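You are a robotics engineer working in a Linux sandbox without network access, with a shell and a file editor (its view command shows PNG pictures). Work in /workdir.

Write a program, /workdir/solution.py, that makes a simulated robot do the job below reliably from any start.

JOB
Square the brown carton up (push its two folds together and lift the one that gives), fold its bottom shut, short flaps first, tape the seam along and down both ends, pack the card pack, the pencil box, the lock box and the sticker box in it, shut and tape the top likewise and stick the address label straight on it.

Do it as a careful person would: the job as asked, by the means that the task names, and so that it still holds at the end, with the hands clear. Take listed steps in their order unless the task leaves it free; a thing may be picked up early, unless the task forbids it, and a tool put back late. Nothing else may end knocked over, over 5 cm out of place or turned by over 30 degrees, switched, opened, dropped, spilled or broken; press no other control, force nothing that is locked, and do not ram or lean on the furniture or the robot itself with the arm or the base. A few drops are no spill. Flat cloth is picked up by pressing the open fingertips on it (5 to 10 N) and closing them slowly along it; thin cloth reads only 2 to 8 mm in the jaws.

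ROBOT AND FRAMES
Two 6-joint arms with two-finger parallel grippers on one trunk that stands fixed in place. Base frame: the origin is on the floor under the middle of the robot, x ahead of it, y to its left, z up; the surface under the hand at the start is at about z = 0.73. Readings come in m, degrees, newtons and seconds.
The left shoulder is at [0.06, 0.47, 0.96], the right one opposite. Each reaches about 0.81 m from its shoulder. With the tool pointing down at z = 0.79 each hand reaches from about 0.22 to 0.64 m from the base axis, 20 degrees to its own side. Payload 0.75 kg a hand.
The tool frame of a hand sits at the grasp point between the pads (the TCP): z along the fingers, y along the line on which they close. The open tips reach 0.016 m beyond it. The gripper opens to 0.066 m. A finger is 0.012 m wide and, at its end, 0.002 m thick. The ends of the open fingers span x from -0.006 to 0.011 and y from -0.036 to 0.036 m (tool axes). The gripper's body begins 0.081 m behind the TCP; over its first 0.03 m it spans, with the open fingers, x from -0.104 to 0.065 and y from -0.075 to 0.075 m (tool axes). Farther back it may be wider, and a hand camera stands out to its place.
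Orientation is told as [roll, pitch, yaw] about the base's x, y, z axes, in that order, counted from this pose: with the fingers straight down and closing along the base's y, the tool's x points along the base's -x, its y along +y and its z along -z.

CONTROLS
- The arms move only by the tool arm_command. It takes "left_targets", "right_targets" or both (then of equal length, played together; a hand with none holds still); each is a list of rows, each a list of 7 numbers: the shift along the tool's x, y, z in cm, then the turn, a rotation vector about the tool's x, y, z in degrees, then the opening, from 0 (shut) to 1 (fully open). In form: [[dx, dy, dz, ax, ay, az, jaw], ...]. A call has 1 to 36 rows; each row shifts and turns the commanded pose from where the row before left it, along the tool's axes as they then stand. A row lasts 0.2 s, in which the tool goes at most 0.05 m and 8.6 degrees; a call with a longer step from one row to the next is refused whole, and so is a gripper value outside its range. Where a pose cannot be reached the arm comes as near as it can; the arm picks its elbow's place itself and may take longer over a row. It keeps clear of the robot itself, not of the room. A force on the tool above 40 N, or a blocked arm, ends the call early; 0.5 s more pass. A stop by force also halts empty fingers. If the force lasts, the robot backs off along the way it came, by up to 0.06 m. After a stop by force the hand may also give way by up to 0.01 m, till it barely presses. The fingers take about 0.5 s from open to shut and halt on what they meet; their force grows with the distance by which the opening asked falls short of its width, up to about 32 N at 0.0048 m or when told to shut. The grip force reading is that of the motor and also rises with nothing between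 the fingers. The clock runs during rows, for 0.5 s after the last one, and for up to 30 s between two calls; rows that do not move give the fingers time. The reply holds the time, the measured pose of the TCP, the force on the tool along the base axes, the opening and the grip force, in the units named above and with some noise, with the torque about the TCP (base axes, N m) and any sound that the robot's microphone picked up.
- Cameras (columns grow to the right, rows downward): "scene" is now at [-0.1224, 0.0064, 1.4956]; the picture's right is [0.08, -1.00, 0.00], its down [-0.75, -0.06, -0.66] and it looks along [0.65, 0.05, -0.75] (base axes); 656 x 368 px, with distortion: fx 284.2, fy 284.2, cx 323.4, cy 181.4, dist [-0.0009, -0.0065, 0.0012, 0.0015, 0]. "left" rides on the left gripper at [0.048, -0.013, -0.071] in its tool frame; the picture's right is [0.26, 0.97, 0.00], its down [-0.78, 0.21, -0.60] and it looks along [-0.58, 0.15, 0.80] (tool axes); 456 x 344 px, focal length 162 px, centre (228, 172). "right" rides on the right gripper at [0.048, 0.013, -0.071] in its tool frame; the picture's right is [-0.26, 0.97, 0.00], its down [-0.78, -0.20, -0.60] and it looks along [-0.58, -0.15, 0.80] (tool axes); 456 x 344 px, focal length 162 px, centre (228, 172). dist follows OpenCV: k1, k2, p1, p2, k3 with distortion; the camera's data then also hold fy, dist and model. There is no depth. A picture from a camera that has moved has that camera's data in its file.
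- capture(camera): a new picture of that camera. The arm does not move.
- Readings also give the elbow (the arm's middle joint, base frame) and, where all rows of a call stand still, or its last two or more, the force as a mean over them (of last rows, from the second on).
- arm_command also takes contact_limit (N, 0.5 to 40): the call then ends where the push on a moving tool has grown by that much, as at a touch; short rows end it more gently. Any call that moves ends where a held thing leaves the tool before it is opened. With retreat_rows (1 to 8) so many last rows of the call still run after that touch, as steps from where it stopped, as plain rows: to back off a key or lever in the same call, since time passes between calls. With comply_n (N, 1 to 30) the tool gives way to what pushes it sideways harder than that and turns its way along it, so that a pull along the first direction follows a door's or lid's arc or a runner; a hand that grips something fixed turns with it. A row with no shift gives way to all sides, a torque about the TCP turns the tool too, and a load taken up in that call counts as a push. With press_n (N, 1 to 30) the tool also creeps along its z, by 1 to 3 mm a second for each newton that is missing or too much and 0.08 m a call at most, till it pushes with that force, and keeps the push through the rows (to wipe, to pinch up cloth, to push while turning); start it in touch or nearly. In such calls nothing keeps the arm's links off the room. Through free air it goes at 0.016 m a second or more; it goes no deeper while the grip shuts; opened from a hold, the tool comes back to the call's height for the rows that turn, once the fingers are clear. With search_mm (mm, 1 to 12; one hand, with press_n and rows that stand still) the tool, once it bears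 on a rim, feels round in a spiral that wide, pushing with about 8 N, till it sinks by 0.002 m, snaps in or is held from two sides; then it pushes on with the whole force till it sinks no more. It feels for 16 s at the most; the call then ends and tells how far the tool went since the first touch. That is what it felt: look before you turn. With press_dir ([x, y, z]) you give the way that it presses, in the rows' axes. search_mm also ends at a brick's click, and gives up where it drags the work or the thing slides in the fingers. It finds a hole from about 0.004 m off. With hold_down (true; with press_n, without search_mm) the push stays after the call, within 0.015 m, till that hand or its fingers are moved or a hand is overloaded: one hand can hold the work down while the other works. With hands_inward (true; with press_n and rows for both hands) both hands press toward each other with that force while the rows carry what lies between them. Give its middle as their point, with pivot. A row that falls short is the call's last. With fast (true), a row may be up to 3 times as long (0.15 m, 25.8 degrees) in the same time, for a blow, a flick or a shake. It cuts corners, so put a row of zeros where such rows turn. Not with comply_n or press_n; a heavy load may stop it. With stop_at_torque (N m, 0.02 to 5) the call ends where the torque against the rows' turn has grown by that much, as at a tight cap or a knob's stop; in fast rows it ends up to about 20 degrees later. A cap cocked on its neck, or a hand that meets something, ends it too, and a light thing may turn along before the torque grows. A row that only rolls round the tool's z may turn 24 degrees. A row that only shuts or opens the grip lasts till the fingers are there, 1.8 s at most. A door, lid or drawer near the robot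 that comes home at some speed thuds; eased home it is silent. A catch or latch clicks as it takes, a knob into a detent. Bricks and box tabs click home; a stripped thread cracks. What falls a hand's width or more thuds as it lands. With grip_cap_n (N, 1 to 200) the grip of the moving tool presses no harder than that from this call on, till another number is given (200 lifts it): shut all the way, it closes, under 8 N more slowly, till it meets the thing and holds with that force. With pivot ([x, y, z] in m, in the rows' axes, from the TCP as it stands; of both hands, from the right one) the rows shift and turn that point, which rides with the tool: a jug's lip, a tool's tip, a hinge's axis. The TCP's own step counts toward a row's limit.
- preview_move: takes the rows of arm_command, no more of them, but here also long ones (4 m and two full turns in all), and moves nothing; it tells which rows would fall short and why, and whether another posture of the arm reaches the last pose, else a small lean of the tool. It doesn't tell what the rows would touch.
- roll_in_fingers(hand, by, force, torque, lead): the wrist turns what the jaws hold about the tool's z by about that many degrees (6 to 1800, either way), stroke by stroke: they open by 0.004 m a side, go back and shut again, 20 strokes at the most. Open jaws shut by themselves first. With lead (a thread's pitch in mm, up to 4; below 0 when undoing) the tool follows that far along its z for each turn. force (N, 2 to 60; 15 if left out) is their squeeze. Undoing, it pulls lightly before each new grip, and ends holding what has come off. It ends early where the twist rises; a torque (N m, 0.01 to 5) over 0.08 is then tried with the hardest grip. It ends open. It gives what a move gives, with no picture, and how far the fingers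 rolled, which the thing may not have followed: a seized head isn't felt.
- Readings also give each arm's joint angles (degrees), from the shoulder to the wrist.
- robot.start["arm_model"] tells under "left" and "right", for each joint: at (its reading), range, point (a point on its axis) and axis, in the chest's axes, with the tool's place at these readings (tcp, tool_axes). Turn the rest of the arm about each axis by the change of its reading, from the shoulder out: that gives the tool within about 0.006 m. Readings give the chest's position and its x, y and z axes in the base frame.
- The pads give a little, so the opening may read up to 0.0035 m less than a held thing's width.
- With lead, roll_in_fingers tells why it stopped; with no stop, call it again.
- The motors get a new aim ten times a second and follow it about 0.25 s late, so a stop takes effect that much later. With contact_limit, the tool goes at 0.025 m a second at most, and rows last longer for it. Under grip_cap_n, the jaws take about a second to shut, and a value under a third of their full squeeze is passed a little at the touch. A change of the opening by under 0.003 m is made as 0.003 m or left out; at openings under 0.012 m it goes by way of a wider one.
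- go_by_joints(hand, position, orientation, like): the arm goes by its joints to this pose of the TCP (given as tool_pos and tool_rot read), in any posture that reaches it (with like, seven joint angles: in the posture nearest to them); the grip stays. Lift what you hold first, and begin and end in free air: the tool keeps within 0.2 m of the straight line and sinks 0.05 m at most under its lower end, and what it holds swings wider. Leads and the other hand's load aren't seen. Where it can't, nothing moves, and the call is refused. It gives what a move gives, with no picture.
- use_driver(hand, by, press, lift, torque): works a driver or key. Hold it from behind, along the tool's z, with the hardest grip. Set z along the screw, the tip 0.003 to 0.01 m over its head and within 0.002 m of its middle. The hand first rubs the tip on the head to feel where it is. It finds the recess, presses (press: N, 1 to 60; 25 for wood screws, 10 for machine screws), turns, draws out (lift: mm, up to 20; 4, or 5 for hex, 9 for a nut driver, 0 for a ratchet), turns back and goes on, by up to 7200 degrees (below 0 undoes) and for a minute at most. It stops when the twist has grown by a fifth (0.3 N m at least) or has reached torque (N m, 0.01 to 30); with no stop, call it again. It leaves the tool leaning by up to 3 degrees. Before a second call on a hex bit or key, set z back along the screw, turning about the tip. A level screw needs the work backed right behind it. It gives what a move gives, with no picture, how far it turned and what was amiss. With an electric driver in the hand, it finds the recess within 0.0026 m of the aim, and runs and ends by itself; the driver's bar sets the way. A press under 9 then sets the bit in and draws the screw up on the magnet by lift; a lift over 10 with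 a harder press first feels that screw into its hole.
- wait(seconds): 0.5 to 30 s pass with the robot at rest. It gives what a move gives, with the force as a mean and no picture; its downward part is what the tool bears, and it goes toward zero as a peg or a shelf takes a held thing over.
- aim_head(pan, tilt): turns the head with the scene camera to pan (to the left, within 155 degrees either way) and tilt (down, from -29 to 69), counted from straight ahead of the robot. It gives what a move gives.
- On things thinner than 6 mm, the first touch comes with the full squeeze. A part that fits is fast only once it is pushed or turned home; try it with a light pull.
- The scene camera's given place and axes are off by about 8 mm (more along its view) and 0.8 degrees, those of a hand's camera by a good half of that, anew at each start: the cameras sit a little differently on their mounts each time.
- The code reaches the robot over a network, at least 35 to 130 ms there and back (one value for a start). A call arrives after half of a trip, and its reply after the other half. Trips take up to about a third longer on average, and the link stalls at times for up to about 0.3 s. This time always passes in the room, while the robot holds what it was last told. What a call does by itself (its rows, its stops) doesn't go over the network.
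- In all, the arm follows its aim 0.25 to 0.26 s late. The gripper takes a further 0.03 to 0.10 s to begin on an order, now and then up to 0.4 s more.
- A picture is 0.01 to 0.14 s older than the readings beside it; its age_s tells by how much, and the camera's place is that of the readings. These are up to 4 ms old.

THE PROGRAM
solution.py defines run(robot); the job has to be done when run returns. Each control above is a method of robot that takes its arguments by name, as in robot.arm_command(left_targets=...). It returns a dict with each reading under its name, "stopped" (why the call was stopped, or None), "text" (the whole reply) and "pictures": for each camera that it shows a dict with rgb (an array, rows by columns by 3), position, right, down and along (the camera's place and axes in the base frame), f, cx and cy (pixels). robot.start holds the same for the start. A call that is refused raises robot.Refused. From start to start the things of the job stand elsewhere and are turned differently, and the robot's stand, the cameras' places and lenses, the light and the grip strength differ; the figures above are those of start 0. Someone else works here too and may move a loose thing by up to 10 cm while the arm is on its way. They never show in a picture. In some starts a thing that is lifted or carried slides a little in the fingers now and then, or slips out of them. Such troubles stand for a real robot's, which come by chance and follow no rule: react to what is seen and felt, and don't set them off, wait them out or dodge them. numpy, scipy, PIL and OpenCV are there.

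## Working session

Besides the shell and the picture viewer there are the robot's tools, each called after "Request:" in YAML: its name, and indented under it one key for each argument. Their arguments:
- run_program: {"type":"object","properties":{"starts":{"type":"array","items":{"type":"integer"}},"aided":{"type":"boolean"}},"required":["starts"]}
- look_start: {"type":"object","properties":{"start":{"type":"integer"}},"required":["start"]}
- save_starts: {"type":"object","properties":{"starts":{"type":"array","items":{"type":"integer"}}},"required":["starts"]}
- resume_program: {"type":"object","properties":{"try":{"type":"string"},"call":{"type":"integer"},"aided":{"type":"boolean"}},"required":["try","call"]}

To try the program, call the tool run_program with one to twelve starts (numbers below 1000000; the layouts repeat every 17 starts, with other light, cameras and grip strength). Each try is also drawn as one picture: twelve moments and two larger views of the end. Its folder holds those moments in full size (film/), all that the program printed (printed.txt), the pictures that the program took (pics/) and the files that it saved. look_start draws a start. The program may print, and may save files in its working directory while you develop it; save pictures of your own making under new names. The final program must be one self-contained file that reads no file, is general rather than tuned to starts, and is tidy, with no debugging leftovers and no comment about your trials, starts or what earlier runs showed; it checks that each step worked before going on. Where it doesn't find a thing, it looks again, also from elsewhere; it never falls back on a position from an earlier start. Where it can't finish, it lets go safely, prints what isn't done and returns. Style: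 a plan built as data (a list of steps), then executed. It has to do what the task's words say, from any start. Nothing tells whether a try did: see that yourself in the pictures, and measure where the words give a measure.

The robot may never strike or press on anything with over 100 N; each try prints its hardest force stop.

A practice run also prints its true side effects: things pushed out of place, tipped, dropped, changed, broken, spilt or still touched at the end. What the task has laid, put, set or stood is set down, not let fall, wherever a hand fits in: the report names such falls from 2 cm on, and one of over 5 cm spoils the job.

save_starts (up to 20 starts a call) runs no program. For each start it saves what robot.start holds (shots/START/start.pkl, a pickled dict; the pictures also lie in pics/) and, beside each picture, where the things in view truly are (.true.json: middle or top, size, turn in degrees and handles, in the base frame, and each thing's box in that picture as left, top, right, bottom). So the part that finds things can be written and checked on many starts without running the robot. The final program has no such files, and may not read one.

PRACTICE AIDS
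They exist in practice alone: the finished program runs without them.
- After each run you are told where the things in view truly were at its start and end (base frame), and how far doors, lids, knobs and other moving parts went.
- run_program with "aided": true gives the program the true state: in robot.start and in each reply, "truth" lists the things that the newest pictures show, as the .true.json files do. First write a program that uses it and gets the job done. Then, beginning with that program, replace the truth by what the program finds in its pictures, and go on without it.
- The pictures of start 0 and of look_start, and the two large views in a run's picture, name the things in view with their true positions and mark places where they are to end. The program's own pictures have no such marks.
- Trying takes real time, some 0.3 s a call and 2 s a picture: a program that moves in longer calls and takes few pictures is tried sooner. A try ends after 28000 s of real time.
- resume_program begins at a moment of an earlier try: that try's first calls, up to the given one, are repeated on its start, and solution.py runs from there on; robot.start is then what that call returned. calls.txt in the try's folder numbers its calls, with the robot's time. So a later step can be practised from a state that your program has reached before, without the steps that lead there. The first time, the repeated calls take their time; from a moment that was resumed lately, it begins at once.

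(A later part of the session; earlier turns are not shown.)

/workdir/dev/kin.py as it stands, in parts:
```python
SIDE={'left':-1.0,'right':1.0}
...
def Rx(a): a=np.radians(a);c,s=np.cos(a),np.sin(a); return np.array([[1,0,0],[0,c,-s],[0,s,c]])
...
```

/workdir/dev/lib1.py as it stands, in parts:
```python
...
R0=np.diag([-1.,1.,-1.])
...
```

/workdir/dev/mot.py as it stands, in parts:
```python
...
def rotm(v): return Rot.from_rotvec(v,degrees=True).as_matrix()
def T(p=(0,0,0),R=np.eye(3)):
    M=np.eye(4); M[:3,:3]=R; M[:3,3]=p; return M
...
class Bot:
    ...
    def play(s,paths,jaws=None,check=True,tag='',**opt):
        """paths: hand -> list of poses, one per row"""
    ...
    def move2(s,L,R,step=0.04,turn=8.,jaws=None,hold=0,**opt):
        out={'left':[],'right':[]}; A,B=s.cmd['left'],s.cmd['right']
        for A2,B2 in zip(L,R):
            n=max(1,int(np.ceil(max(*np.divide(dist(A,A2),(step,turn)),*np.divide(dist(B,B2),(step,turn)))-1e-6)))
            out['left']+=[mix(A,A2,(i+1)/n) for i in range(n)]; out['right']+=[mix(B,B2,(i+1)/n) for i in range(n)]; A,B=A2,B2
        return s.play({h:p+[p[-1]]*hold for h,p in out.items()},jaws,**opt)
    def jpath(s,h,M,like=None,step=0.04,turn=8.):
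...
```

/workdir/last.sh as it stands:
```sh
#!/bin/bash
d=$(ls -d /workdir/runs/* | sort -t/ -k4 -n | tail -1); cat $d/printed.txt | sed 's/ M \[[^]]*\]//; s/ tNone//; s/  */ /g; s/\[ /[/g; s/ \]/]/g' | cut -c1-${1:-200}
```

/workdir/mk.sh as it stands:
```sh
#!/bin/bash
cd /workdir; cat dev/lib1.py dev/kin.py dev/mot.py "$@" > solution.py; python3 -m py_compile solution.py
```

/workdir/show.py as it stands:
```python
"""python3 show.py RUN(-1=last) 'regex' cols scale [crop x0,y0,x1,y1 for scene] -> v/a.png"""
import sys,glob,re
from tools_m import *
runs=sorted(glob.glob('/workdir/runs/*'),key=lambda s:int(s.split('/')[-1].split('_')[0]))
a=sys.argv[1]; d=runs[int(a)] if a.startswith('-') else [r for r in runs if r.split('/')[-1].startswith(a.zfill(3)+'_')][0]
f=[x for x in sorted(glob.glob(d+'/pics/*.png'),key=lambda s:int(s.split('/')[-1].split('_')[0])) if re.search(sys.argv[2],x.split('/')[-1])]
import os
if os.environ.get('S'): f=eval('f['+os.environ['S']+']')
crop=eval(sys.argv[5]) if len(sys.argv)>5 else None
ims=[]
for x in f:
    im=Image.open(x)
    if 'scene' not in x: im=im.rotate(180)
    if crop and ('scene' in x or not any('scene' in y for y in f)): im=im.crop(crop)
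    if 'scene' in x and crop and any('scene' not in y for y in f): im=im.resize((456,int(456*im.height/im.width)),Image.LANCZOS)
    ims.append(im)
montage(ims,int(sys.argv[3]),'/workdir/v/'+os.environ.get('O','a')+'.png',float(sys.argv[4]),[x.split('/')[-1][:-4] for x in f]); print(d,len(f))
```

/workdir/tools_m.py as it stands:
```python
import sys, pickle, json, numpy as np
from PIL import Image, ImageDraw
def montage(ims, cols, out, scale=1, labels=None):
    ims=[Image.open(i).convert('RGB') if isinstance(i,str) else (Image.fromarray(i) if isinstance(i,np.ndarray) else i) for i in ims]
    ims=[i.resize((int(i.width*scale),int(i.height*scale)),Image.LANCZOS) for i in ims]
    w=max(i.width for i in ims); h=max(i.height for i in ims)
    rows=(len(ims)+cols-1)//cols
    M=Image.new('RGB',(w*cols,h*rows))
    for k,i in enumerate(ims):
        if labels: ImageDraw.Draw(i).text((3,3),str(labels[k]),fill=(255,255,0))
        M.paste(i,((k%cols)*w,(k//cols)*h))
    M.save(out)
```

Request:
run_program:
  starts: [12]
  aided: true

```text
start 12: the program ran to its end; ended at 43 s after 38 calls; force stops 1, the hardest at 42 N; side effects: parcel left is still touched; picture: runs/008_start12/film.png
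truly, at the start (base frame, m): card pack middle [0.282, 0.125, 0.742], turned -87.0 degrees; brown carton inside top [0.347, -0.075, 0.808], turned -90.0 degrees; pencil box middle [0.469, 0.301, 0.739], turned 163.0 degrees; lock box middle [0.365, 0.3, 0.746], turned 152.0 degrees; sticker box middle [0.468, 0.176, 0.744], turned 128.0 degrees; address label middle [0.53, 0.16, 0.806], turned -90.0 degrees; brown carton left bottom flap middle [0.307, -0.045, 0.738], turned to 0.0 degrees (shut 90.0, open 0.0); brown carton front bottom flap middle [0.303, -0.075, 0.732], turned to 0.0 degrees (shut 90.0, open 0.0); brown carton left wall middle [0.387, -0.045, 0.738], turned to 2.0 degrees (shut 90.0, open 0.0); brown carton back bottom flap middle [0.303, -0.225, 0.741], turned to 0.0 degrees (shut 90.0, open 0.0); brown carton back wall middle [0.387, -0.225, 0.741], turned to 178.0 degrees (shut 90.0, open 0.0); brown carton left top flap middle [0.467, -0.045, 0.738], turned to 0.0 degrees (shut 90.0, open 0.0); brown carton front top flap middle [0.471, -0.075, 0.732], turned to 0.0 degrees (shut 90.0, open 0.0); label feeder middle [0.583, 0.16, 0.767], turned -90.0 degrees; brown carton back top flap middle [0.471, -0.225, 0.741], turned to 0.0 degrees (shut 90.0, open 0.0)
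truly, at the end (base frame, m): brown carton middle [0.403, -0.032, 0.732], turned -90.0 degrees; card pack middle [0.283, 0.137, 0.742], turned -87.0 degrees; brown carton inside top [0.363, -0.032, 0.808], turned -90.0 degrees; pencil box middle [0.469, 0.301, 0.739], turned 163.0 degrees; lock box middle [0.365, 0.3, 0.746], turned 152.0 degrees; sticker box middle [0.468, 0.176, 0.744], turned 128.0 degrees; address label middle [0.53, 0.16, 0.806], turned -90.0 degrees; brown carton left wall middle [0.403, 0.006, 0.767], turned to 25.0 degrees (shut 90.0, open 0.0); brown carton left top flap middle [0.483, 0.006, 0.767], turned to -0.0 degrees (shut 90.0, open 0.0); brown carton back wall middle [0.402, -0.167, 0.799], turned to 155.0 degrees (shut 90.0, open 0.0); brown carton left bottom flap middle [0.323, 0.006, 0.767], turned to 0.2 degrees (shut 90.0, open 0.0); brown carton right wall middle [0.402, -0.206, 0.764], turned to 25.0 degrees (shut 90.0, open 0.0); brown carton back bottom flap middle [0.318, -0.167, 0.799], turned to -0.0 degrees (shut 90.0, open 0.0); brown carton right bottom flap middle [0.322, -0.205, 0.764], turned to -0.0 degrees (shut 90.0, open 0.0); brown carton back top flap middle [0.486, -0.168, 0.799], turned to -0.0 degrees (shut 90.0, open 0.0); brown carton front bottom flap middle [0.319, -0.031, 0.732], turned to 0.1 degrees (shut 90.0, open 0.0)
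truly, parts that move: brown carton left bottom flap turns from 90 (shut) to 0 (open) degrees: 0 at the start, 0 to 0.2 on the way, 0.2 at the end; brown carton front bottom flap turns from 90 (shut) to 0 (open) degrees: 0 at the start, 0 to 0.1 on the way, 0.1 at the end; brown carton left wall turns from 90 (shut) to 0 (open) degrees: 2 at the start, 2 to 75.9 on the way, 25 at the end; brown carton back bottom flap turns from 90 (shut) to 0 (open) degrees: 0 at the start, 0 to 0 on the way, -0 at the end; brown carton back wall turns from 90 (shut) to 0 (open) degrees: 178 at the start, 104.1 to 178 on the way, 155 at the end; brown carton left top flap turns from 90 (shut) to 0 (open) degrees: 0 at the start, 0 to 0 on the way, -0 at the end; brown carton front top flap turns from 90 (shut) to 0 (open) degrees: 0 at the start, 0 to 0 on the way, 0 at the end; brown carton back top flap turns from 90 (shut) to 0 (open) degrees: 0 at the start, 0 to 0 on the way, -0 at the end
97 err 24,-33,18 F -12,-22,15 gap 54.4 q 32,19,101,27,48,-69
   TRUE  BTF=-0 BW=104 FTF=0 LBF=0 LTF=-0 LW=76 RBF=-0 RTF=-0 RW=76 carton[0.408, -0.017, 0.732] y-90.0 t0 inside[0.368, -0.017, 0.809] y-90.0 t
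   TRUE  BBF=-0 BTF=-0 BW=104 FBF=0 LBF=0 LTF=-0 LW=76 RBF=-0 RTF=-0 RW=76 carton[0.408, -0.017, 0.732] y-90.0 t0
#35 37s off r at 398,-250,890 err 6,-2,5 F 6,3,-1 gap 53.3 q 22,11,114,32,49,-85
   TRUE  BBF=-0 BTF=-0 BW=155 FBF=0 LBF=0 LTF=-0 LW=25 RBF=-0 RW=25 carton[0.403, -0.031, 0.732] y-90.0 t0 inside[0.363, -0.031, 0.808] y-90.0 t
   TRUE  BBF=-0 BTF=-0 BW=155 FBF=0 LBF=0 LTF=-0 LW=25 RBF=-0 RW=25 carton[0.403, -0.032, 0.732] y-90.0 t0 inside[0.363, -0.032, 0.808] y-90.0 t
real 63
```

```bash
cd /workdir && ./last.sh; python3 show.py -1 'scene' 3 1.3 [220,110,520,290]
```

```text
[0.387 -0.075 0.73]
#2 3s over r at 387,-162,802 err 0,3,6 F 1,1,2 gap 65.9 q 43,32,95,0,52,-2
#3 5s press r at 388,-161,760 err 1,4,11 F -5,-6,15 gap 65.9 q 43,37,96,0,46,-2
#4 8s drag r at 398,-106,761 err 11,-6,12 F -3,-9,13 gap 65.1 q 47,44,82,0,53,3
#5 9s up r at 385,-105,795 err -2,-5,-11 F 0,-1,-3 gap 65.9 q 48,40,82,0,60,3
 TRUE BBF=0 BTF=0 BW=178 FBF=0 FTF=0 LBF=0 LTF=0 LW=2 inside[0.356, -0.021, 0.808] y-91.0 t
[0.396 -0.022 0.73]
#7 12s over l at 399,115,810 err 1,-5,6 F 1,-1,2 gap 52.9 q 38,31,100,33,38,-78
#7 12s over r at 389,-320,803 err -1,4,-2 F 4,1,-2 gap 52.9 q 11,20,124,42,40,-111
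#8 15s down l at 399,117,745 err 0,2,4 F -6,5,7 gap 52.5 q 38,40,100,40,32,-86
#8 15s down r at 392,-317,749 err 1,1,9 F -13,-8,24 gap 51.1 q 11,29,124,53,33,-124
 TRUE BBF=0 BTF=0 BW=178 FTF=0 LBF=0 LTF=0 LW=2 RBF=-0 RW=2 inside[0.356, -0.021, 0.808] y-91.0 t
 STOP stopped in row 6 (right hand): the force on the tool passed its limit at 42 N (the readings are from after the stop); the commanded pose is now the measured one
#11 17s in l at 406,111,745 err 8,-0,4 F 1,-0,4 gap 52.9 q 38,41,97,38,32,-83
#11 17s in r at 392,-316,750 err 1,-0,10 F -2,-2,5 gap 52.2 q 11,29,124,53,33,-122
 TRUE BBF=0 BTF=0 BW=178 FTF=0 LBF=0 LTF=0 LW=2 RBF=-0 RW=2 inside[0.356, -0.021, 0.808] y-91.0 t
#13 20s in l at 408,95,746 err 10,10,6 F -8,11,6 gap 53.3 q 40,42,94,36,33,-78
#13 20s in r at 397,-288,751 err 5,-14,11 F -6,-11,6 gap 53.3 q 16,29,122,53,31,-116
 TRUE BBF=0 BTF=0 BW=178 FBF=0 FTF=0 LBF=0 LTF=0 LW=2 RBF=-0 RW=2 inside[0.357, -0.017, 0.808] y-91.0 t
#15 21s in l at 411,96,747 err 14,15,6 F -9,15,9 gap 53.3 q 40,42,93,35,34,-78
#15 21s in r at 403,-287,752 err 11,-23,11 F -6,-15,7 gap 53.3 q 16,30,121,52,31,-114
 TRUE BTF=0 BW=178 FTF=0 LBF=0 LTF=0 LW=2 RBF=-0 RTF=-0 RW=2 carton[0.398, -0.018, 0.732] y-91.0 t0 inside[0.359, -0.017, 0.808] y-91.0 t
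#19 23s arc5 r at 398,-286,755 err 6,-23,-1 F -0,-10,-5 gap 53.3 q 17,29,120,49,32,-111
 TRUE BTF=0 BW=178 FTF=0 LBF=0 LTF=0 LW=2 RBF=-0 RTF=-0 RW=2 carton[0.398, -0.018, 0.733] y-92.0 t0 inside[0.359, -0.016, 0.809] y-92.0 t
#21 24s arc10 r at 400,-284,768 err 8,-23,0 F 2,-11,-4 gap 53.3 q 17,27,120,47,33,-108
 TRUE BTF=0 BW=178 FTF=0 LBF=0 LTF=0 LW=2 RBF=-0 RTF=-0 RW=2 carton[0.398, -0.018, 0.736] y-92.0 t3 inside[0.359, -0.013, 0.813] y-92.0 t
#23 25s arc15 r at 399,-283,780 err 7,-24,1 F 1,-12,-3 gap 53.3 q 17,25,120,45,34,-105
 TRUE BTF=0 BW=178 FTF=0 LBF=0 LTF=0 LW=2 RBF=-0 RTF=-0 RW=2 carton[0.399, -0.017, 0.74] y-92.0 t4 inside[0.359, -0.01, 0.816] y-92.0 t
#25 27s arc30 r at 402,-277,812 err 10,-31,-1 F -1,-16,-2 gap 53.3 q 18,20,119,39,38,-97
 TRUE BTF=0 BW=178 FTF=0 LBF=0 LTF=0 LW=2 RBF=-0 RTF=-0 RW=2 carton[0.399, -0.016, 0.749] y-92.0 t9 inside[0.36, -0.002, 0.825] y-92.0 t
#27 29s arc50 r at 405,-240,853 err 12,-24,5 F -3,-11,2 gap 53.3 q 23,17,114,34,43,-86
 TRUE BTF=-0 BW=136 FTF=0 LBF=0 LTF=-0 LW=44 RBF=-0 RTF=-0 RW=44 carton[0.4, -0.018, 0.732] y-92.0 t0 inside[0.361, -0.017, 0.808] y-92.0 t
#29 31s arc70 r at 409,-194,888 err 16,-16,16 F -5,-9,8 gap 53.6 q 29,16,107,31,46,-76
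 TRUE BTF=-0 BW=114 FTF=0 LBF=0 LTF=-0 LW=66 RBF=-0 RTF=-0 RW=66 carton[0.401, -0.019, 0.732] y-91.0 t0 inside[0.362, -0.018, 0.808] y-91.0 t
#31 33s arc90 r at 418,-166,897 err 24,-33,18 F -12,-22,15 gap 54.4 q 32,19,101,27,48,-69
 TRUE BTF=-0 BW=104 FTF=0 LBF=0 LTF=-0 LW=76 RBF=-0 RTF=-0 RW=76 carton[0.408, -0.017, 0.732] y-90.0 t0 inside[0.368, -0.017, 0.809] y-90.0 t
 TRUE BBF=-0 BTF=-0 BW=104 FBF=0 LBF=0 LTF=-0 LW=76 RBF=-0 RTF=-0 RW=76 carton[0.408, -0.017, 0.732] y-90.0 t0
#35 37s off r at 398,-250,890 err 6,-2,5 F 6,3,-1 gap 53.3 q 22,11,114,32,49,-85
 TRUE BBF=-0 BTF=-0 BW=155 FBF=0 LBF=0 LTF=-0 LW=25 RBF=-0 RW=25 carton[0.403, -0.031, 0.732] y-90.0 t0 inside[0.363, -0.031, 0.808] y-90.0 t
 TRUE BBF=-0 BTF=-0 BW=155 FBF=0 LBF=0 LTF=-0 LW=25 RBF=-0 RW=25 carton[0.403, -0.032, 0.732] y-90.0 t0 inside[0.363, -0.032, 0.808] y-90.0 t
real 63 
/workdir/runs/008_start12 15
```

View /workdir/v/a.png

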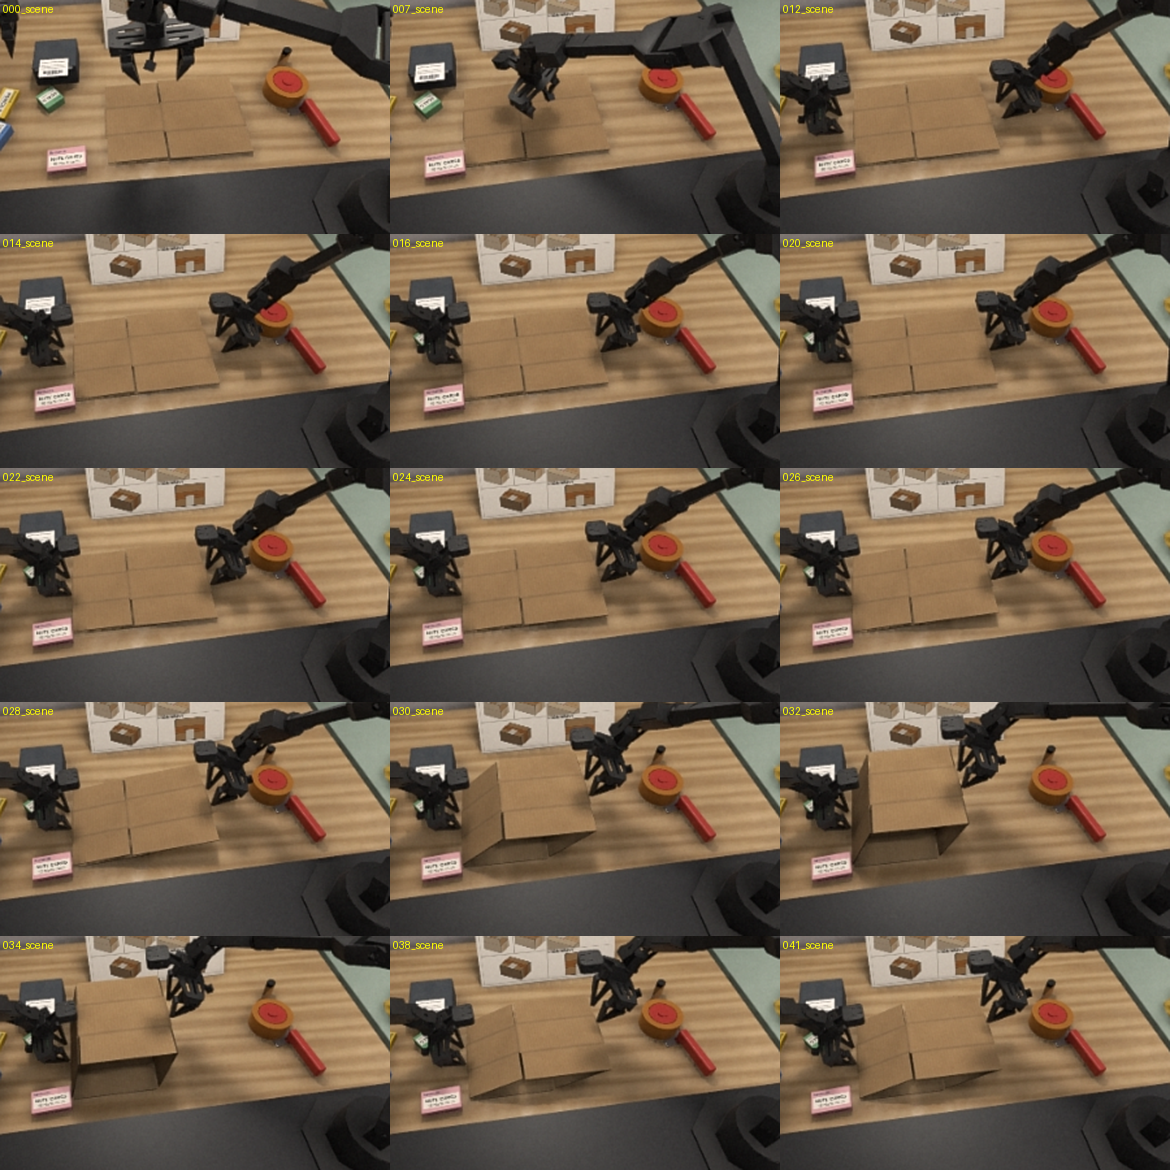

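```bash
cd /workdir
cat dev/an_fric.py; sed -n 1,40p runs/008_start12/calls.txt | head -3; python3 - <<'EOF'
import pickle
L=pickle.load(open('/workdir/runs/008_start12/log.pkl','rb'))
print(L[3][2]['text']); print(L[0][2].keys()); print(L[0][2]['arm_model']['right'])
EOF
```

```text
exec(open('dev/lib1.py').read()); exec(open('dev/kin.py').read())
import sys
np.set_printoptions(precision=1,suppress=True,linewidth=190)
L=pickle.load(open(sys.argv[1]+'/log.pkl','rb'))
st=L[0][2]; cmd={h:list(pose(st,h)) for h in SIDE}; qp={h:joints(st,h) for h in SIDE}
for n,k,r in L[1:]:
    if n!='arm_command': continue
    for h in SIDE:
        if h+'_targets' not in k: continue
        for row in k[h+'_targets']:
            cmd[h][0]=cmd[h][0]+cmd[h][1]@np.array(row[:3])/100; cmd[h][1]=cmd[h][1]@Rot.from_rotvec(row[3:6],degrees=True).as_matrix()
        q=joints(r,h); qc,m=ik(h,*cmd[h],q); p,R=pose(r,h)
        print(h[0],r['t'],'meas-cmd',(p-cmd[h][0])*1000,'dq',q-qc,'moved',q-qp[h],'fk',(fk(h,q)[0]-p)*1000, 'S' if r['stopped'] else ''); qp[h]=qc
1 1.1 s aim_head
2 3.3 s arm_command
3 5.2 s arm_command
t: 5.2
left_tool_pos: [0.3554, 0.2205, 1.048]
left_tool_rot: [0.9, 1.0, -0.1]
left_ft_force: [-0.6, 0.7, -0.9]
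left_moment: [-0.09, -0.04, -0.03]
left_finger_gap: 0.0659
left_grip_force: 0.1
left_joint angles: [40.2, 6.1, 0.0, 84.7, 0.0, 90.5, 40.0]
left_elbow: [0.1301, 0.411, 1.2522]
right_tool_pos: [0.3877, -0.1607, 0.7603]
right_tool_rot: [0.4, -0.7, 45.1]
right_ft_force: [-5.2, -5.9, 15.1]
right_moment: [0.16, 0.43, 0.06]
right_finger_gap: 0.0659
right_grip_force: 0.0
right_joint angles: [43.2, 37.0, 0.0, 95.8, 0.5, 46.5, -2.3]
right_elbow: [0.2261, -0.314, 1.1639]
right joints allow a turn about the tool's z of: [170.0, -170.0]
chest position: [-0.0002, -0.0, 0.96]
chest axes: [[1.0, 0.0, 0.0002], [0.0, 1.0, 0.0], [-0.0002, 0.0, 1.0]]
head pan, tilt: [-8.0, 52.0]
dict_keys(['stopped', 'text', 't', 'left_tool_pos', 'left_tool_rot', 'left_ft_force', 'left_moment', 'left_finger_gap', 'left_grip_force', 'left_joint angles', 'left_elbow', 'right_tool_pos', 'right_tool_rot', 'right_ft_force', 'right_moment', 'right_finger_gap', 'right_grip_force', 'right_joint angles', 'right_elbow', 'chest position', 'chest axes', 'head pan, tilt', 'truth', 'pictures', 'arm_model'])
{'at': [60.99, 19.12, 0.0, 69.38, 0.11, 92.82, 60.6], 'range': [[-175.0, 175.0], [-104.0, 70.0], [0.0, 0.0], [2.0, 178.0], [-175.0, 175.0], [-105.0, 126.0], [-175.0, 175.0]], 'point': [[0.06, -0.47, -0.048], [0.06, -0.47, 0.0], [0.06, -0.47, 0.0], [0.135, -0.3349, 0.2639], [0.2319, -0.16, 0.2692], [0.2804, -0.0726, 0.2718], [0.2791, -0.0746, 0.167]], 'axis': [[0.0, 0.0, 1.0], [-0.8745, 0.485, 0.0], [0.0, 0.0, 0.0], [-0.8745, 0.485, 0.0], [0.4849, 0.8742, 0.0261], [-0.8745, 0.485, 0.0019], [-0.0129, -0.0193, -0.9997]], 'slides': [False, False, False, False, False, False, False], 'tcp': [0.2779, -0.0764, 0.0721], 'tool_axes': [[-0.9999, -0.0059, 0.0122], [-0.0061, 0.9998, -0.0192], [-0.0121, -0.0193, -0.9997]]}
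```

```bash
cd /workdir && cat > dev/e5.py <<'EOF'
def body(b):
    rng=np.random.default_rng(1); b.verbose=False
    for k,(x,y,z,tilt) in enumerate([(.36,.2,.92,0),(.5,.15,.9,35),(.36,.14,.92,80),(.32,.3,1.1,40)]):
        P={h:T([x,-SIDE[h]*y,z],Rx(SIDE[h]*tilt)@R0) for h in SIDE}
        b.play({h:b.jpath(h,P[h]) for h in SIDE},check=False)
        for i in range(10):
            a=[.03,.03,.012,.012,.005,.005,.03,.012,.005,.03][i]
            Q={h:T(P[h][:3,3]+rng.uniform(-a,a,3),rotm(rng.uniform(-a,a,3)*200)@P[h][:3,:3]) for h in SIDE}
            b.move2([Q['left']],[Q['right']],step=[.04,.008][i%2],hold=0)
            if i==6: b.move2([Q['left']],[Q['right']],hold=3)
            P=Q if a<.02 else P
EOF
./mk.sh dev/e5.py && python3 dev/fake.py 3
```

```text
real 0                                                                                                                                                                                                                                                                                                                                                                                                                                                                                                                                                                                                                                                                                                                                                                                                                                                                                                                                                                                                                                                                                                                                                                                                                                                                                                                                                                                                                                                                                                                                                                                                                                                                                 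                                                                                                                                                                                        
```

Request:
run_program:
  starts: [3,12]
  aided: true

```text
start 3: the program ran to its end; ended at 65 s after 48 calls; force stops 0; side effects: none; picture: runs/009_start3/film.png
truly, at the start (base frame, m): card pack middle [0.226, 0.067, 0.742], turned 90.0 degrees; brown carton inside top [0.321, -0.129, 0.808], turned -107.0 degrees; pencil box middle [0.23, 0.187, 0.739], turned -130.0 degrees; lock box middle [0.367, 0.175, 0.746], turned -114.0 degrees; sticker box middle [0.324, 0.07, 0.744], turned -90.0 degrees; address label middle [0.509, 0.091, 0.806], turned -72.0 degrees; brown carton back wall middle [0.314, -0.284, 0.741], turned to 178.0 degrees (shut 90.0, open 0.0); brown carton back top flap middle [0.394, -0.309, 0.741], turned to 0.0 degrees (shut 90.0, open 0.0); brown carton left wall middle [0.368, -0.112, 0.738], turned to 2.0 degrees (shut 90.0, open 0.0); brown carton front top flap middle [0.439, -0.166, 0.732], turned to 0.0 degrees (shut 90.0, open 0.0); brown carton left top flap middle [0.445, -0.136, 0.738], turned to 0.0 degrees (shut 90.0, open 0.0); brown carton back bottom flap middle [0.234, -0.259, 0.741], turned to 0.0 degrees (shut 90.0, open 0.0); brown carton front bottom flap middle [0.279, -0.116, 0.732], turned to 0.0 degrees (shut 90.0, open 0.0); brown carton left bottom flap middle [0.292, -0.088, 0.738], turned to 0.0 degrees (shut 90.0, open 0.0); carton leaflet middle [0.695, -0.272, 0.863], turned -94.0 degrees; label feeder middle [0.56, 0.107, 0.767], turned -72.0 degrees
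truly, at the end (base frame, m): card pack middle [0.226, 0.067, 0.742], turned 90.0 degrees; brown carton inside top [0.321, -0.129, 0.808], turned -107.0 degrees; pencil box middle [0.23, 0.187, 0.739], turned -130.0 degrees; lock box middle [0.367, 0.175, 0.746], turned -114.0 degrees; sticker box middle [0.324, 0.07, 0.744], turned -90.0 degrees; address label middle [0.509, 0.091, 0.806], turned -72.0 degrees; brown carton back wall middle [0.314, -0.284, 0.741], turned to 178.0 degrees (shut 90.0, open 0.0); brown carton back top flap middle [0.394, -0.309, 0.741], turned to 0.0 degrees (shut 90.0, open 0.0); brown carton back bottom flap middle [0.234, -0.259, 0.741], turned to 0.0 degrees (shut 90.0, open 0.0); brown carton left wall middle [0.368, -0.112, 0.738], turned to 2.0 degrees (shut 90.0, open 0.0); brown carton front top flap middle [0.439, -0.166, 0.732], turned to 0.0 degrees (shut 90.0, open 0.0); brown carton front bottom flap middle [0.279, -0.116, 0.732], turned to 0.0 degrees (shut 90.0, open 0.0); brown carton left top flap middle [0.445, -0.136, 0.738], turned to 0.0 degrees (shut 90.0, open 0.0); brown carton left bottom flap middle [0.292, -0.088, 0.738], turned to 0.0 degrees (shut 90.0, open 0.0)
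truly, parts that move: brown carton back wall turns from 90 (shut) to 0 (open) degrees: 178 at the start, 178 to 178 on the way, 178 at the end; brown carton back top flap turns from 90 (shut) to 0 (open) degrees: 0 at the start, 0 to 0 on the way, 0 at the end; brown carton left wall turns from 90 (shut) to 0 (open) degrees: 2 at the start, 2 to 2 on the way, 2 at the end; brown carton front top flap turns from 90 (shut) to 0 (open) degrees: 0 at the start, 0 to 0 on the way, 0 at the end; brown carton left top flap turns from 90 (shut) to 0 (open) degrees: 0 at the start, 0 to 0 on the way, 0 at the end; brown carton back bottom flap turns from 90 (shut) to 0 (open) degrees: 0 at the start, 0 to 0 on the way, 0 at the end; brown carton front bottom flap turns from 90 (shut) to 0 (open) degrees: 0 at the start, 0 to 0 on the way, 0 at the end; brown carton left bottom flap turns from 90 (shut) to 0 (open) degrees: 0 at the start, 0 to 0 on the way, 0 at the end
real 53

start 12: the program ran to its end; ended at 55 s after 39 calls; force stops 0; side effects: none; picture: runs/009_start12/film.png
truly, at the start (base frame, m): card pack middle [0.282, 0.125, 0.742], turned -87.0 degrees; brown carton inside top [0.347, -0.075, 0.808], turned -90.0 degrees; pencil box middle [0.469, 0.301, 0.739], turned 163.0 degrees; lock box middle [0.365, 0.3, 0.746], turned 152.0 degrees; sticker box middle [0.468, 0.176, 0.744], turned 128.0 degrees; address label middle [0.53, 0.16, 0.806], turned -90.0 degrees; brown carton left bottom flap middle [0.307, -0.045, 0.738], turned to 0.0 degrees (shut 90.0, open 0.0); brown carton front bottom flap middle [0.303, -0.075, 0.732], turned to 0.0 degrees (shut 90.0, open 0.0); brown carton left wall middle [0.387, -0.045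, 0.738], turned to 2.0 degrees (shut 90.0, open 0.0); brown carton back bottom flap middle [0.303, -0.225, 0.741], turned to 0.0 degrees (shut 90.0, open 0.0); brown carton back wall middle [0.387, -0.225, 0.741], turned to 178.0 degrees (shut 90.0, open 0.0); brown carton left top flap middle [0.467, -0.045, 0.738], turned to 0.0 degrees (shut 90.0, open 0.0); brown carton front top flap middle [0.471, -0.075, 0.732], turned to 0.0 degrees (shut 90.0, open 0.0); label feeder middle [0.583, 0.16, 0.767], turned -90.0 degrees; brown carton back top flap middle [0.471, -0.225, 0.741], turned to 0.0 degrees (shut 90.0, open 0.0)
truly, at the end (base frame, m): card pack middle [0.282, 0.125, 0.742], turned -87.0 degrees; brown carton inside top [0.347, -0.075, 0.808], turned -90.0 degrees; pencil box middle [0.469, 0.301, 0.739], turned 163.0 degrees; lock box middle [0.365, 0.3, 0.746], turned 152.0 degrees; sticker box middle [0.468, 0.176, 0.744], turned 128.0 degrees; address label middle [0.53, 0.16, 0.806], turned -90.0 degrees; brown carton back top flap middle [0.471, -0.225, 0.741], turned to 0.0 degrees (shut 90.0, open 0.0); label feeder middle [0.583, 0.16, 0.767], turned -90.0 degrees; brown carton back wall middle [0.387, -0.225, 0.741], turned to 178.0 degrees (shut 90.0, open 0.0); carton leaflet middle [0.756, -0.19, 0.863], turned -90.0 degrees; red tape gun middle [0.406, -0.476, 0.759], turned 10.0 degrees; brown carton front top flap middle [0.471, -0.075, 0.732], turned to 0.0 degrees (shut 90.0, open 0.0); brown carton back bottom flap middle [0.303, -0.225, 0.741], turned to 0.0 degrees (shut 90.0, open 0.0); brown carton left top flap middle [0.467, -0.045, 0.738], turned to 0.0 degrees (shut 90.0, open 0.0); brown carton left wall middle [0.387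, -0.045, 0.738], turned to 2.0 degrees (shut 90.0, open 0.0); brown carton front bottom flap middle [0.303, -0.075, 0.732], turned to 0.0 degrees (shut 90.0, open 0.0)
truly, parts that move: brown carton left bottom flap turns from 90 (shut) to 0 (open) degrees: 0 at the start, 0 to 0 on the way, 0 at the end; brown carton front bottom flap turns from 90 (shut) to 0 (open) degrees: 0 at the start, 0 to 0 on the way, 0 at the end; brown carton left wall turns from 90 (shut) to 0 (open) degrees: 2 at the start, 2 to 2 on the way, 2 at the end; brown carton back bottom flap turns from 90 (shut) to 0 (open) degrees: 0 at the start, 0 to 0 on the way, 0 at the end; brown carton back wall turns from 90 (shut) to 0 (open) degrees: 178 at the start, 178 to 178 on the way, 178 at the end; brown carton left top flap turns from 90 (shut) to 0 (open) degrees: 0 at the start, 0 to 0 on the way, 0 at the end; brown carton front top flap turns from 90 (shut) to 0 (open) degrees: 0 at the start, 0 to 0 on the way, 0 at the end; brown carton back top flap turns from 90 (shut) to 0 (open) degrees: 0 at the start, 0 to 0 on the way, 0 at the end
        ~~~~^^^
  File "solution.py", line 190, in body
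    b.move2([Q['left']],[Q['right']],step=[.04,.008][i%2],hold=0)
    ~~~~~~~^^^^^^^^^^^^^^^^^^^^^^^^^^^^^^^^^^^^^^^^^^^^^^^^^^^^^^
  File "solution.py", line 137, in move2
    return s.play({h:p+[p[-1]]*hold for h,p in out.items()},jaws,**opt)
           ~~~~~~^^^^^^^^^^^^^^^^^^^^^^^^^^^^^^^^^^^^^^^^^^^^^^^^^^^^^^
  File "solution.py", line 104, in play
    if m<0: raise Unreachable(f'{h} {tag} row {i}/{n} {M[:3,3]} {q2} {m:.1f}')
            ^^^^^^^^^^^^^^^^^^^^^^^^^^^^^^^^^^^^^^^^^^^^^^^^^^^^^^^^^^^^^^^^^^
<run_path>.Unreachable: left  row 0/2 [0.307 0.295 1.1  ] [  11.058  -22.566  114.048 -140.679  -78.407  187.175] -12.2
real 42
```

```bash
cd /workdir && python3 dev/an_fric.py runs/009_start3 | grep '^r' | cut -c1-150 | sed 's/fk.*//' | head -34;  python3 dev/an_fric.py runs/009_start12 | grep '^l' | sed 's/fk.*//' | tail -18
```

```text
r 1.6 meas-cmd [2.6 0.5 4.3] dq [-0.2 -0.1 -0.7  0.   0.4 -0.3] moved [  1.2   6.4  15.    0.  -22.9   1.3] 
r 2.4 meas-cmd [-3.6  0.  -0.5] dq [ 0.3 -0.5  0.8  0.2 -0.5  0.4] moved [-1.   5.  -7.8 -2.2  8.6 -0.6] 
r 4.1 meas-cmd [ 3.3  0.8 -2.6] dq [-0.2  1.1 -0.9  0.1  0.4  0.4] moved [ 2.4 -8.5 10.4  0.2 -5.8 -2.3] 
r 5.0 meas-cmd [-2.3 -0.9  0.7] dq [ 0.1 -0.2  0.3 -0.1  0.2  0.1] moved [-2.9  2.4 -0.9  3.7 -3.2 -0.5] 
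r 6.0 meas-cmd [-4. -0. -7.] dq [ 0.4  0.7  0.5 -0.1 -0.1  0.4] moved [-0.5 -0.2  0.1  0.   1.3 -1.7] 
r 6.7 meas-cmd [-0.7  2.  -3.9] dq [ 0.4  0.8 -0.4 -0.2  0.2  0.2] moved [-0.3 -0.2  0.4  0.9  0.6 -0.9] 
r 7.5 meas-cmd [ 1.2  1.2 -3.1] dq [ 0.1  0.9 -0.7 -0.   0.3 -0.1] moved [ 0.3 -0.2  0.2  0.3 -0.6  0.1] 
r 8.4 meas-cmd [-1.6 -4.1 -0.2] dq [-0.2 -0.6  1.1  0.  -0.5 -0.4] moved [  0.7   6.7 -11.4  -0.4   8.8   4.5] 
r 9.8 meas-cmd [-0.7 -2.9 -0. ] dq [-0.2 -0.4  0.7  0.  -0.3 -0.4] moved [-0.2 -0.4  0.7  0.  -0.3 -0.4] 
r 11.3 meas-cmd [-0.3  3.1 -3.1] dq [ 0.3  0.9 -0.6  0.1  0.2  0.4] moved [-0.5 -6.1 12.  -2.3 -8.9 -3.1] 
r 12.1 meas-cmd [-3.8  0.3 -4.6] dq [ 0.2  0.3  0.7  0.3 -0.3 -0.2] moved [ 0.1  0.8 -0.8  0.1  0.8  0.4] 
r 13.7 meas-cmd [-2.9  1.2  0.6] dq [ 0.4 -0.3  0.3 -0.  -0.   0.3] moved [-3.5  0.9  0.3  0.4  1.1 -3.2] 
r 15.2 meas-cmd [-3.2 -1.  -0.2] dq [ 0.2 -0.2  0.2 -0.7  0.7  0.7] moved [ -9.8  21.  -19.8  37.3 -12.1 -26.2] 
r 16.0 meas-cmd [ 1.7  1.2 -6.9] dq [-0.1  1.5 -0.9  0.4  0.3  0.3] moved [ 0.1 -3.1  8.9 -0.2 -5.  -3.9] 
r 17.8 meas-cmd [-1.5 -2.7 -0.6] dq [-0.3  0.   0.2  0.1  0.6 -0.4] moved [-0.   5.7 -6.1  2.  -3.2  2.7] 
r 18.6 meas-cmd [-2.6  0.4 -1.8] dq [ 0.2 -0.1  0.5 -0.1 -0.4  0.5] moved [-1.4  0.3 -3.9  0.8  8.  -2.9] 
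r 19.5 meas-cmd [ 0.1 -2.5 -0.5] dq [-0.3 -0.1  0.5  0.4 -0.2  0.1] moved [ 0.1  1.3 -2.5 -1.3  1.7  0.3] 
r 20.4 meas-cmd [ 1.3 -2.1  1.7] dq [-0.2  0.  -0.3 -0.1  0.4 -0.1] moved [-0.2  0.5 -0.2  0.2  0.4  0.3] 
r 21.2 meas-cmd [-3.3  1.8 -0.2] dq [ 0.3 -0.2  0.3  0.1 -0.  -0. ] moved [-0.3  0.6 -1.7 -0.   2.   0.3] 
r 22.1 meas-cmd [ 0.5  3.4 -7.8] dq [ 0.3  1.4 -0.8  0.1 -0.  -0.1] moved [-0.6 -1.8  3.5 -0.6  3.2 -0.1] 
r 23.4 meas-cmd [-0.9  2.8 -8.6] dq [ 0.3  1.4 -0.5  0.1  0.1 -0.1] moved [ 0.3  1.4 -0.5  0.1  0.1 -0.1] 
r 25.0 meas-cmd [-1.1 -2.7 -0.2] dq [-0.3  0.  -0.1 -0.2  0.7  0.4] moved [ 1.8  2.4 -2.6  2.4 -3.6 -0.5] 
r 25.8 meas-cmd [ 2.1 -0.9 -3.1] dq [-0.1  0.8 -1.  -0.5  0.6  0.5] moved [ 0.   0.   1.3  0.6 -1.6 -0.5] 
r 27.5 meas-cmd [-3.6  1.7 -1.5] dq [ 0.4  0.   0.2 -0.3  0.2  0.2] moved [ -0.3   5.5 -10.    2.8   4.2   8.5] 
r 33.1 meas-cmd [ 4.1  2.3 -3.1] dq [ 0.1  1.  -0.9  0.4  0.3 -0.2] moved [  -0.2  -15.9   55.5 -119.1 -129.6  110.9] 
r 33.9 meas-cmd [ 0.9  4.3 -3.8] dq [ 0.6  1.  -0.9 -0.   0.2  0.2] moved [-1.3 -4.6  7.5  5.1 -0.6 -2.1] 
r 35.2 meas-cmd [1.7 0.  3.5] dq [ 0.  -0.8 -0.1  0.   0.8  0.8] moved [ 3.8  4.7 -0.6  7.1 -2.3 -8.6] 
r 36.4 meas-cmd [-2.8  1.7  2.4] dq [ 0.4 -0.4  0.3  0.3 -0.1 -0.3] moved [-1.  -0.1 -4.1 -7.2  2.3  6.6] 
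r 37.4 meas-cmd [-2.1  1.8  2.5] dq [ 0.5 -0.5  0.2  0.3  0.4 -0. ] moved [ 0.1  3.5 -2.4 -1.1 -2.5  0.2] 
r 38.2 meas-cmd [-0.1 -0.6  1.3] dq [-0.1 -0.2 -0.1 -0.3  0.   0.5] moved [ 0.7  0.5 -0.3  1.5  0.  -1.1] 
r 38.9 meas-cmd [-2.7  0.8 -4.5] dq [0.3 0.6 0.2 0.2 0.  0.2] moved [-0.1 -0.2 -0.7 -1.1  1.2  1.8] 
r 39.9 meas-cmd [-0.3  4.5 -1.7] dq [ 0.7  0.9 -0.8  0.1 -0.2  0.1] moved [ 0.  -3.1  9.8  4.6  3.2 -0.9] 
r 41.3 meas-cmd [-0.1  4.  -1.4] dq [ 0.6  0.8 -0.7  0.2 -0.2  0. ] moved [ 0.6  0.8 -0.7  0.2 -0.2  0. ] 
r 43.1 meas-cmd [ 0.3 -1.   1.6] dq [-0.  -0.6  0.5  0.5  0.6 -0.2] moved [  1.1   1.4 -10.   -6.1  -1.7   2. ] 
l 26.9 meas-cmd [-4.1 -2.8  0.3] dq [ 0.4 -0.2  0.3  0.1  0.2  0.1] moved [  0.1   2.  -10.1  -2.9   9.9   6.3] 
l 27.8 meas-cmd [ 1.9  1.2 -5.5] dq [-0.4  1.1 -0.9  0.2  0.6 -0.4] moved [ 0.4 -0.2  1.   0.1 -1.3  0.5] 
l 29.4 meas-cmd [ 1.8  1.  -7.7] dq [-0.3  1.4 -1.   0.1  0.7 -0.4] moved [ 4.2 -1.3  7.6  1.  -9.8  4.5] 
l 35.1 meas-cmd [ 1.  -2.6 -3.5] dq [ 0.3  0.9 -0.7  0.2  0.1 -0.2] moved [  -5.1   -4.4   33.2 -110.8 -114.8  108.6] 
l 35.9 meas-cmd [ 4.8 -1.2  4.8] dq [-0.2 -0.3 -1.  -0.5  0.2  0.9] moved [ 2.4  2.4  0.9  0.9  0.1 -6.5] 
l 37.4 meas-cmd [-0.2 -2.9  2.3] dq [ 0.5 -0.4 -0.4 -0.   0.4  0.9] moved [-4.6  1.8 -3.6 -5.6 -4.5 -0.5] 
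l 38.4 meas-cmd [-1.8  0.9 -6.2] dq [-0.   0.8  0.2 -0.2 -0.1 -0.2] moved [ 3.5 -2.1 -2.   2.3  7.2 11.9] 
l 39.5 meas-cmd [-3.1 -1.5  2.1] dq [ 0.4 -0.6  0.3 -0.   0.3  0.6] moved [-1.3  3.5 -3.  -2.  -3.3 -0.3] 
l 40.4 meas-cmd [-1.6 -2.8  2.7] dq [ 0.5 -0.3 -0.3 -0.2  0.1  0.5] moved [ 0.2  0.5  0.2  1.5 -0.6 -2.1] 
l 41.2 meas-cmd [ 1.  -3.4  2.2] dq [ 0.3  0.1 -1.  -0.4  0.   0.8] moved [ 0.5 -0.3 -0.3 -0.   0.1  0.3] 
l 42.3 meas-cmd [-0.8  1.9 -6.7] dq [-0.2  0.8  0.2  0.2 -0.  -0.4] moved [ 2.2  0.1 -2.5 -1.5  6.8  6. ] 
l 43.7 meas-cmd [-0.3  1.8 -6.3] dq [-0.2  0.7  0.2  0.2  0.2 -0.3] moved [-0.2  0.7  0.2  0.2  0.2 -0.3] 
l 45.6 meas-cmd [ 0.7 -3.7  5. ] dq [ 0.4 -0.3 -0.8 -0.3  0.2  1. ] moved [-0.8  1.7  0.3  2.  -8.6 -7.6] 
l 46.4 meas-cmd [ 0.2  0.2 -1. ] dq [-0.1  0.4 -0.3 -0.2 -0.2  0.4] moved [ 0.4 -0.3 -0.8 -0.2  1.1  1. ] 
l 47.8 meas-cmd [ 0.  -5.3 -2.7] dq [ 0.7  0.9 -0.8  0.5  0.1  0.1] moved [-0.6 -1.   2.4 -5.1  2.2  0.7] 
l 51.8 meas-cmd [ 228.2   20.1 -134.8] dq [  8.2  26.    6.3 -75.4 -81.5  72. ] moved [ -6.3 -20.7  -4.7  45.3  70.8 -40.8] 
l 52.9 meas-cmd [ 226.4   34.3 -115. ] dq [  3.8  19.2   6.8 -47.7 -70.2  40.5] moved [  9.9  26.2  -4.9 -51.7 -66.8  53.4] 
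l 54.8 meas-cmd [ 244.7   13.5 -128.4] dq [  9.9  33.9   2.5  11.9  87.4 -15.2] moved [   7.5   19.2   20.5 -164.9  -72.8  157.1] 
```

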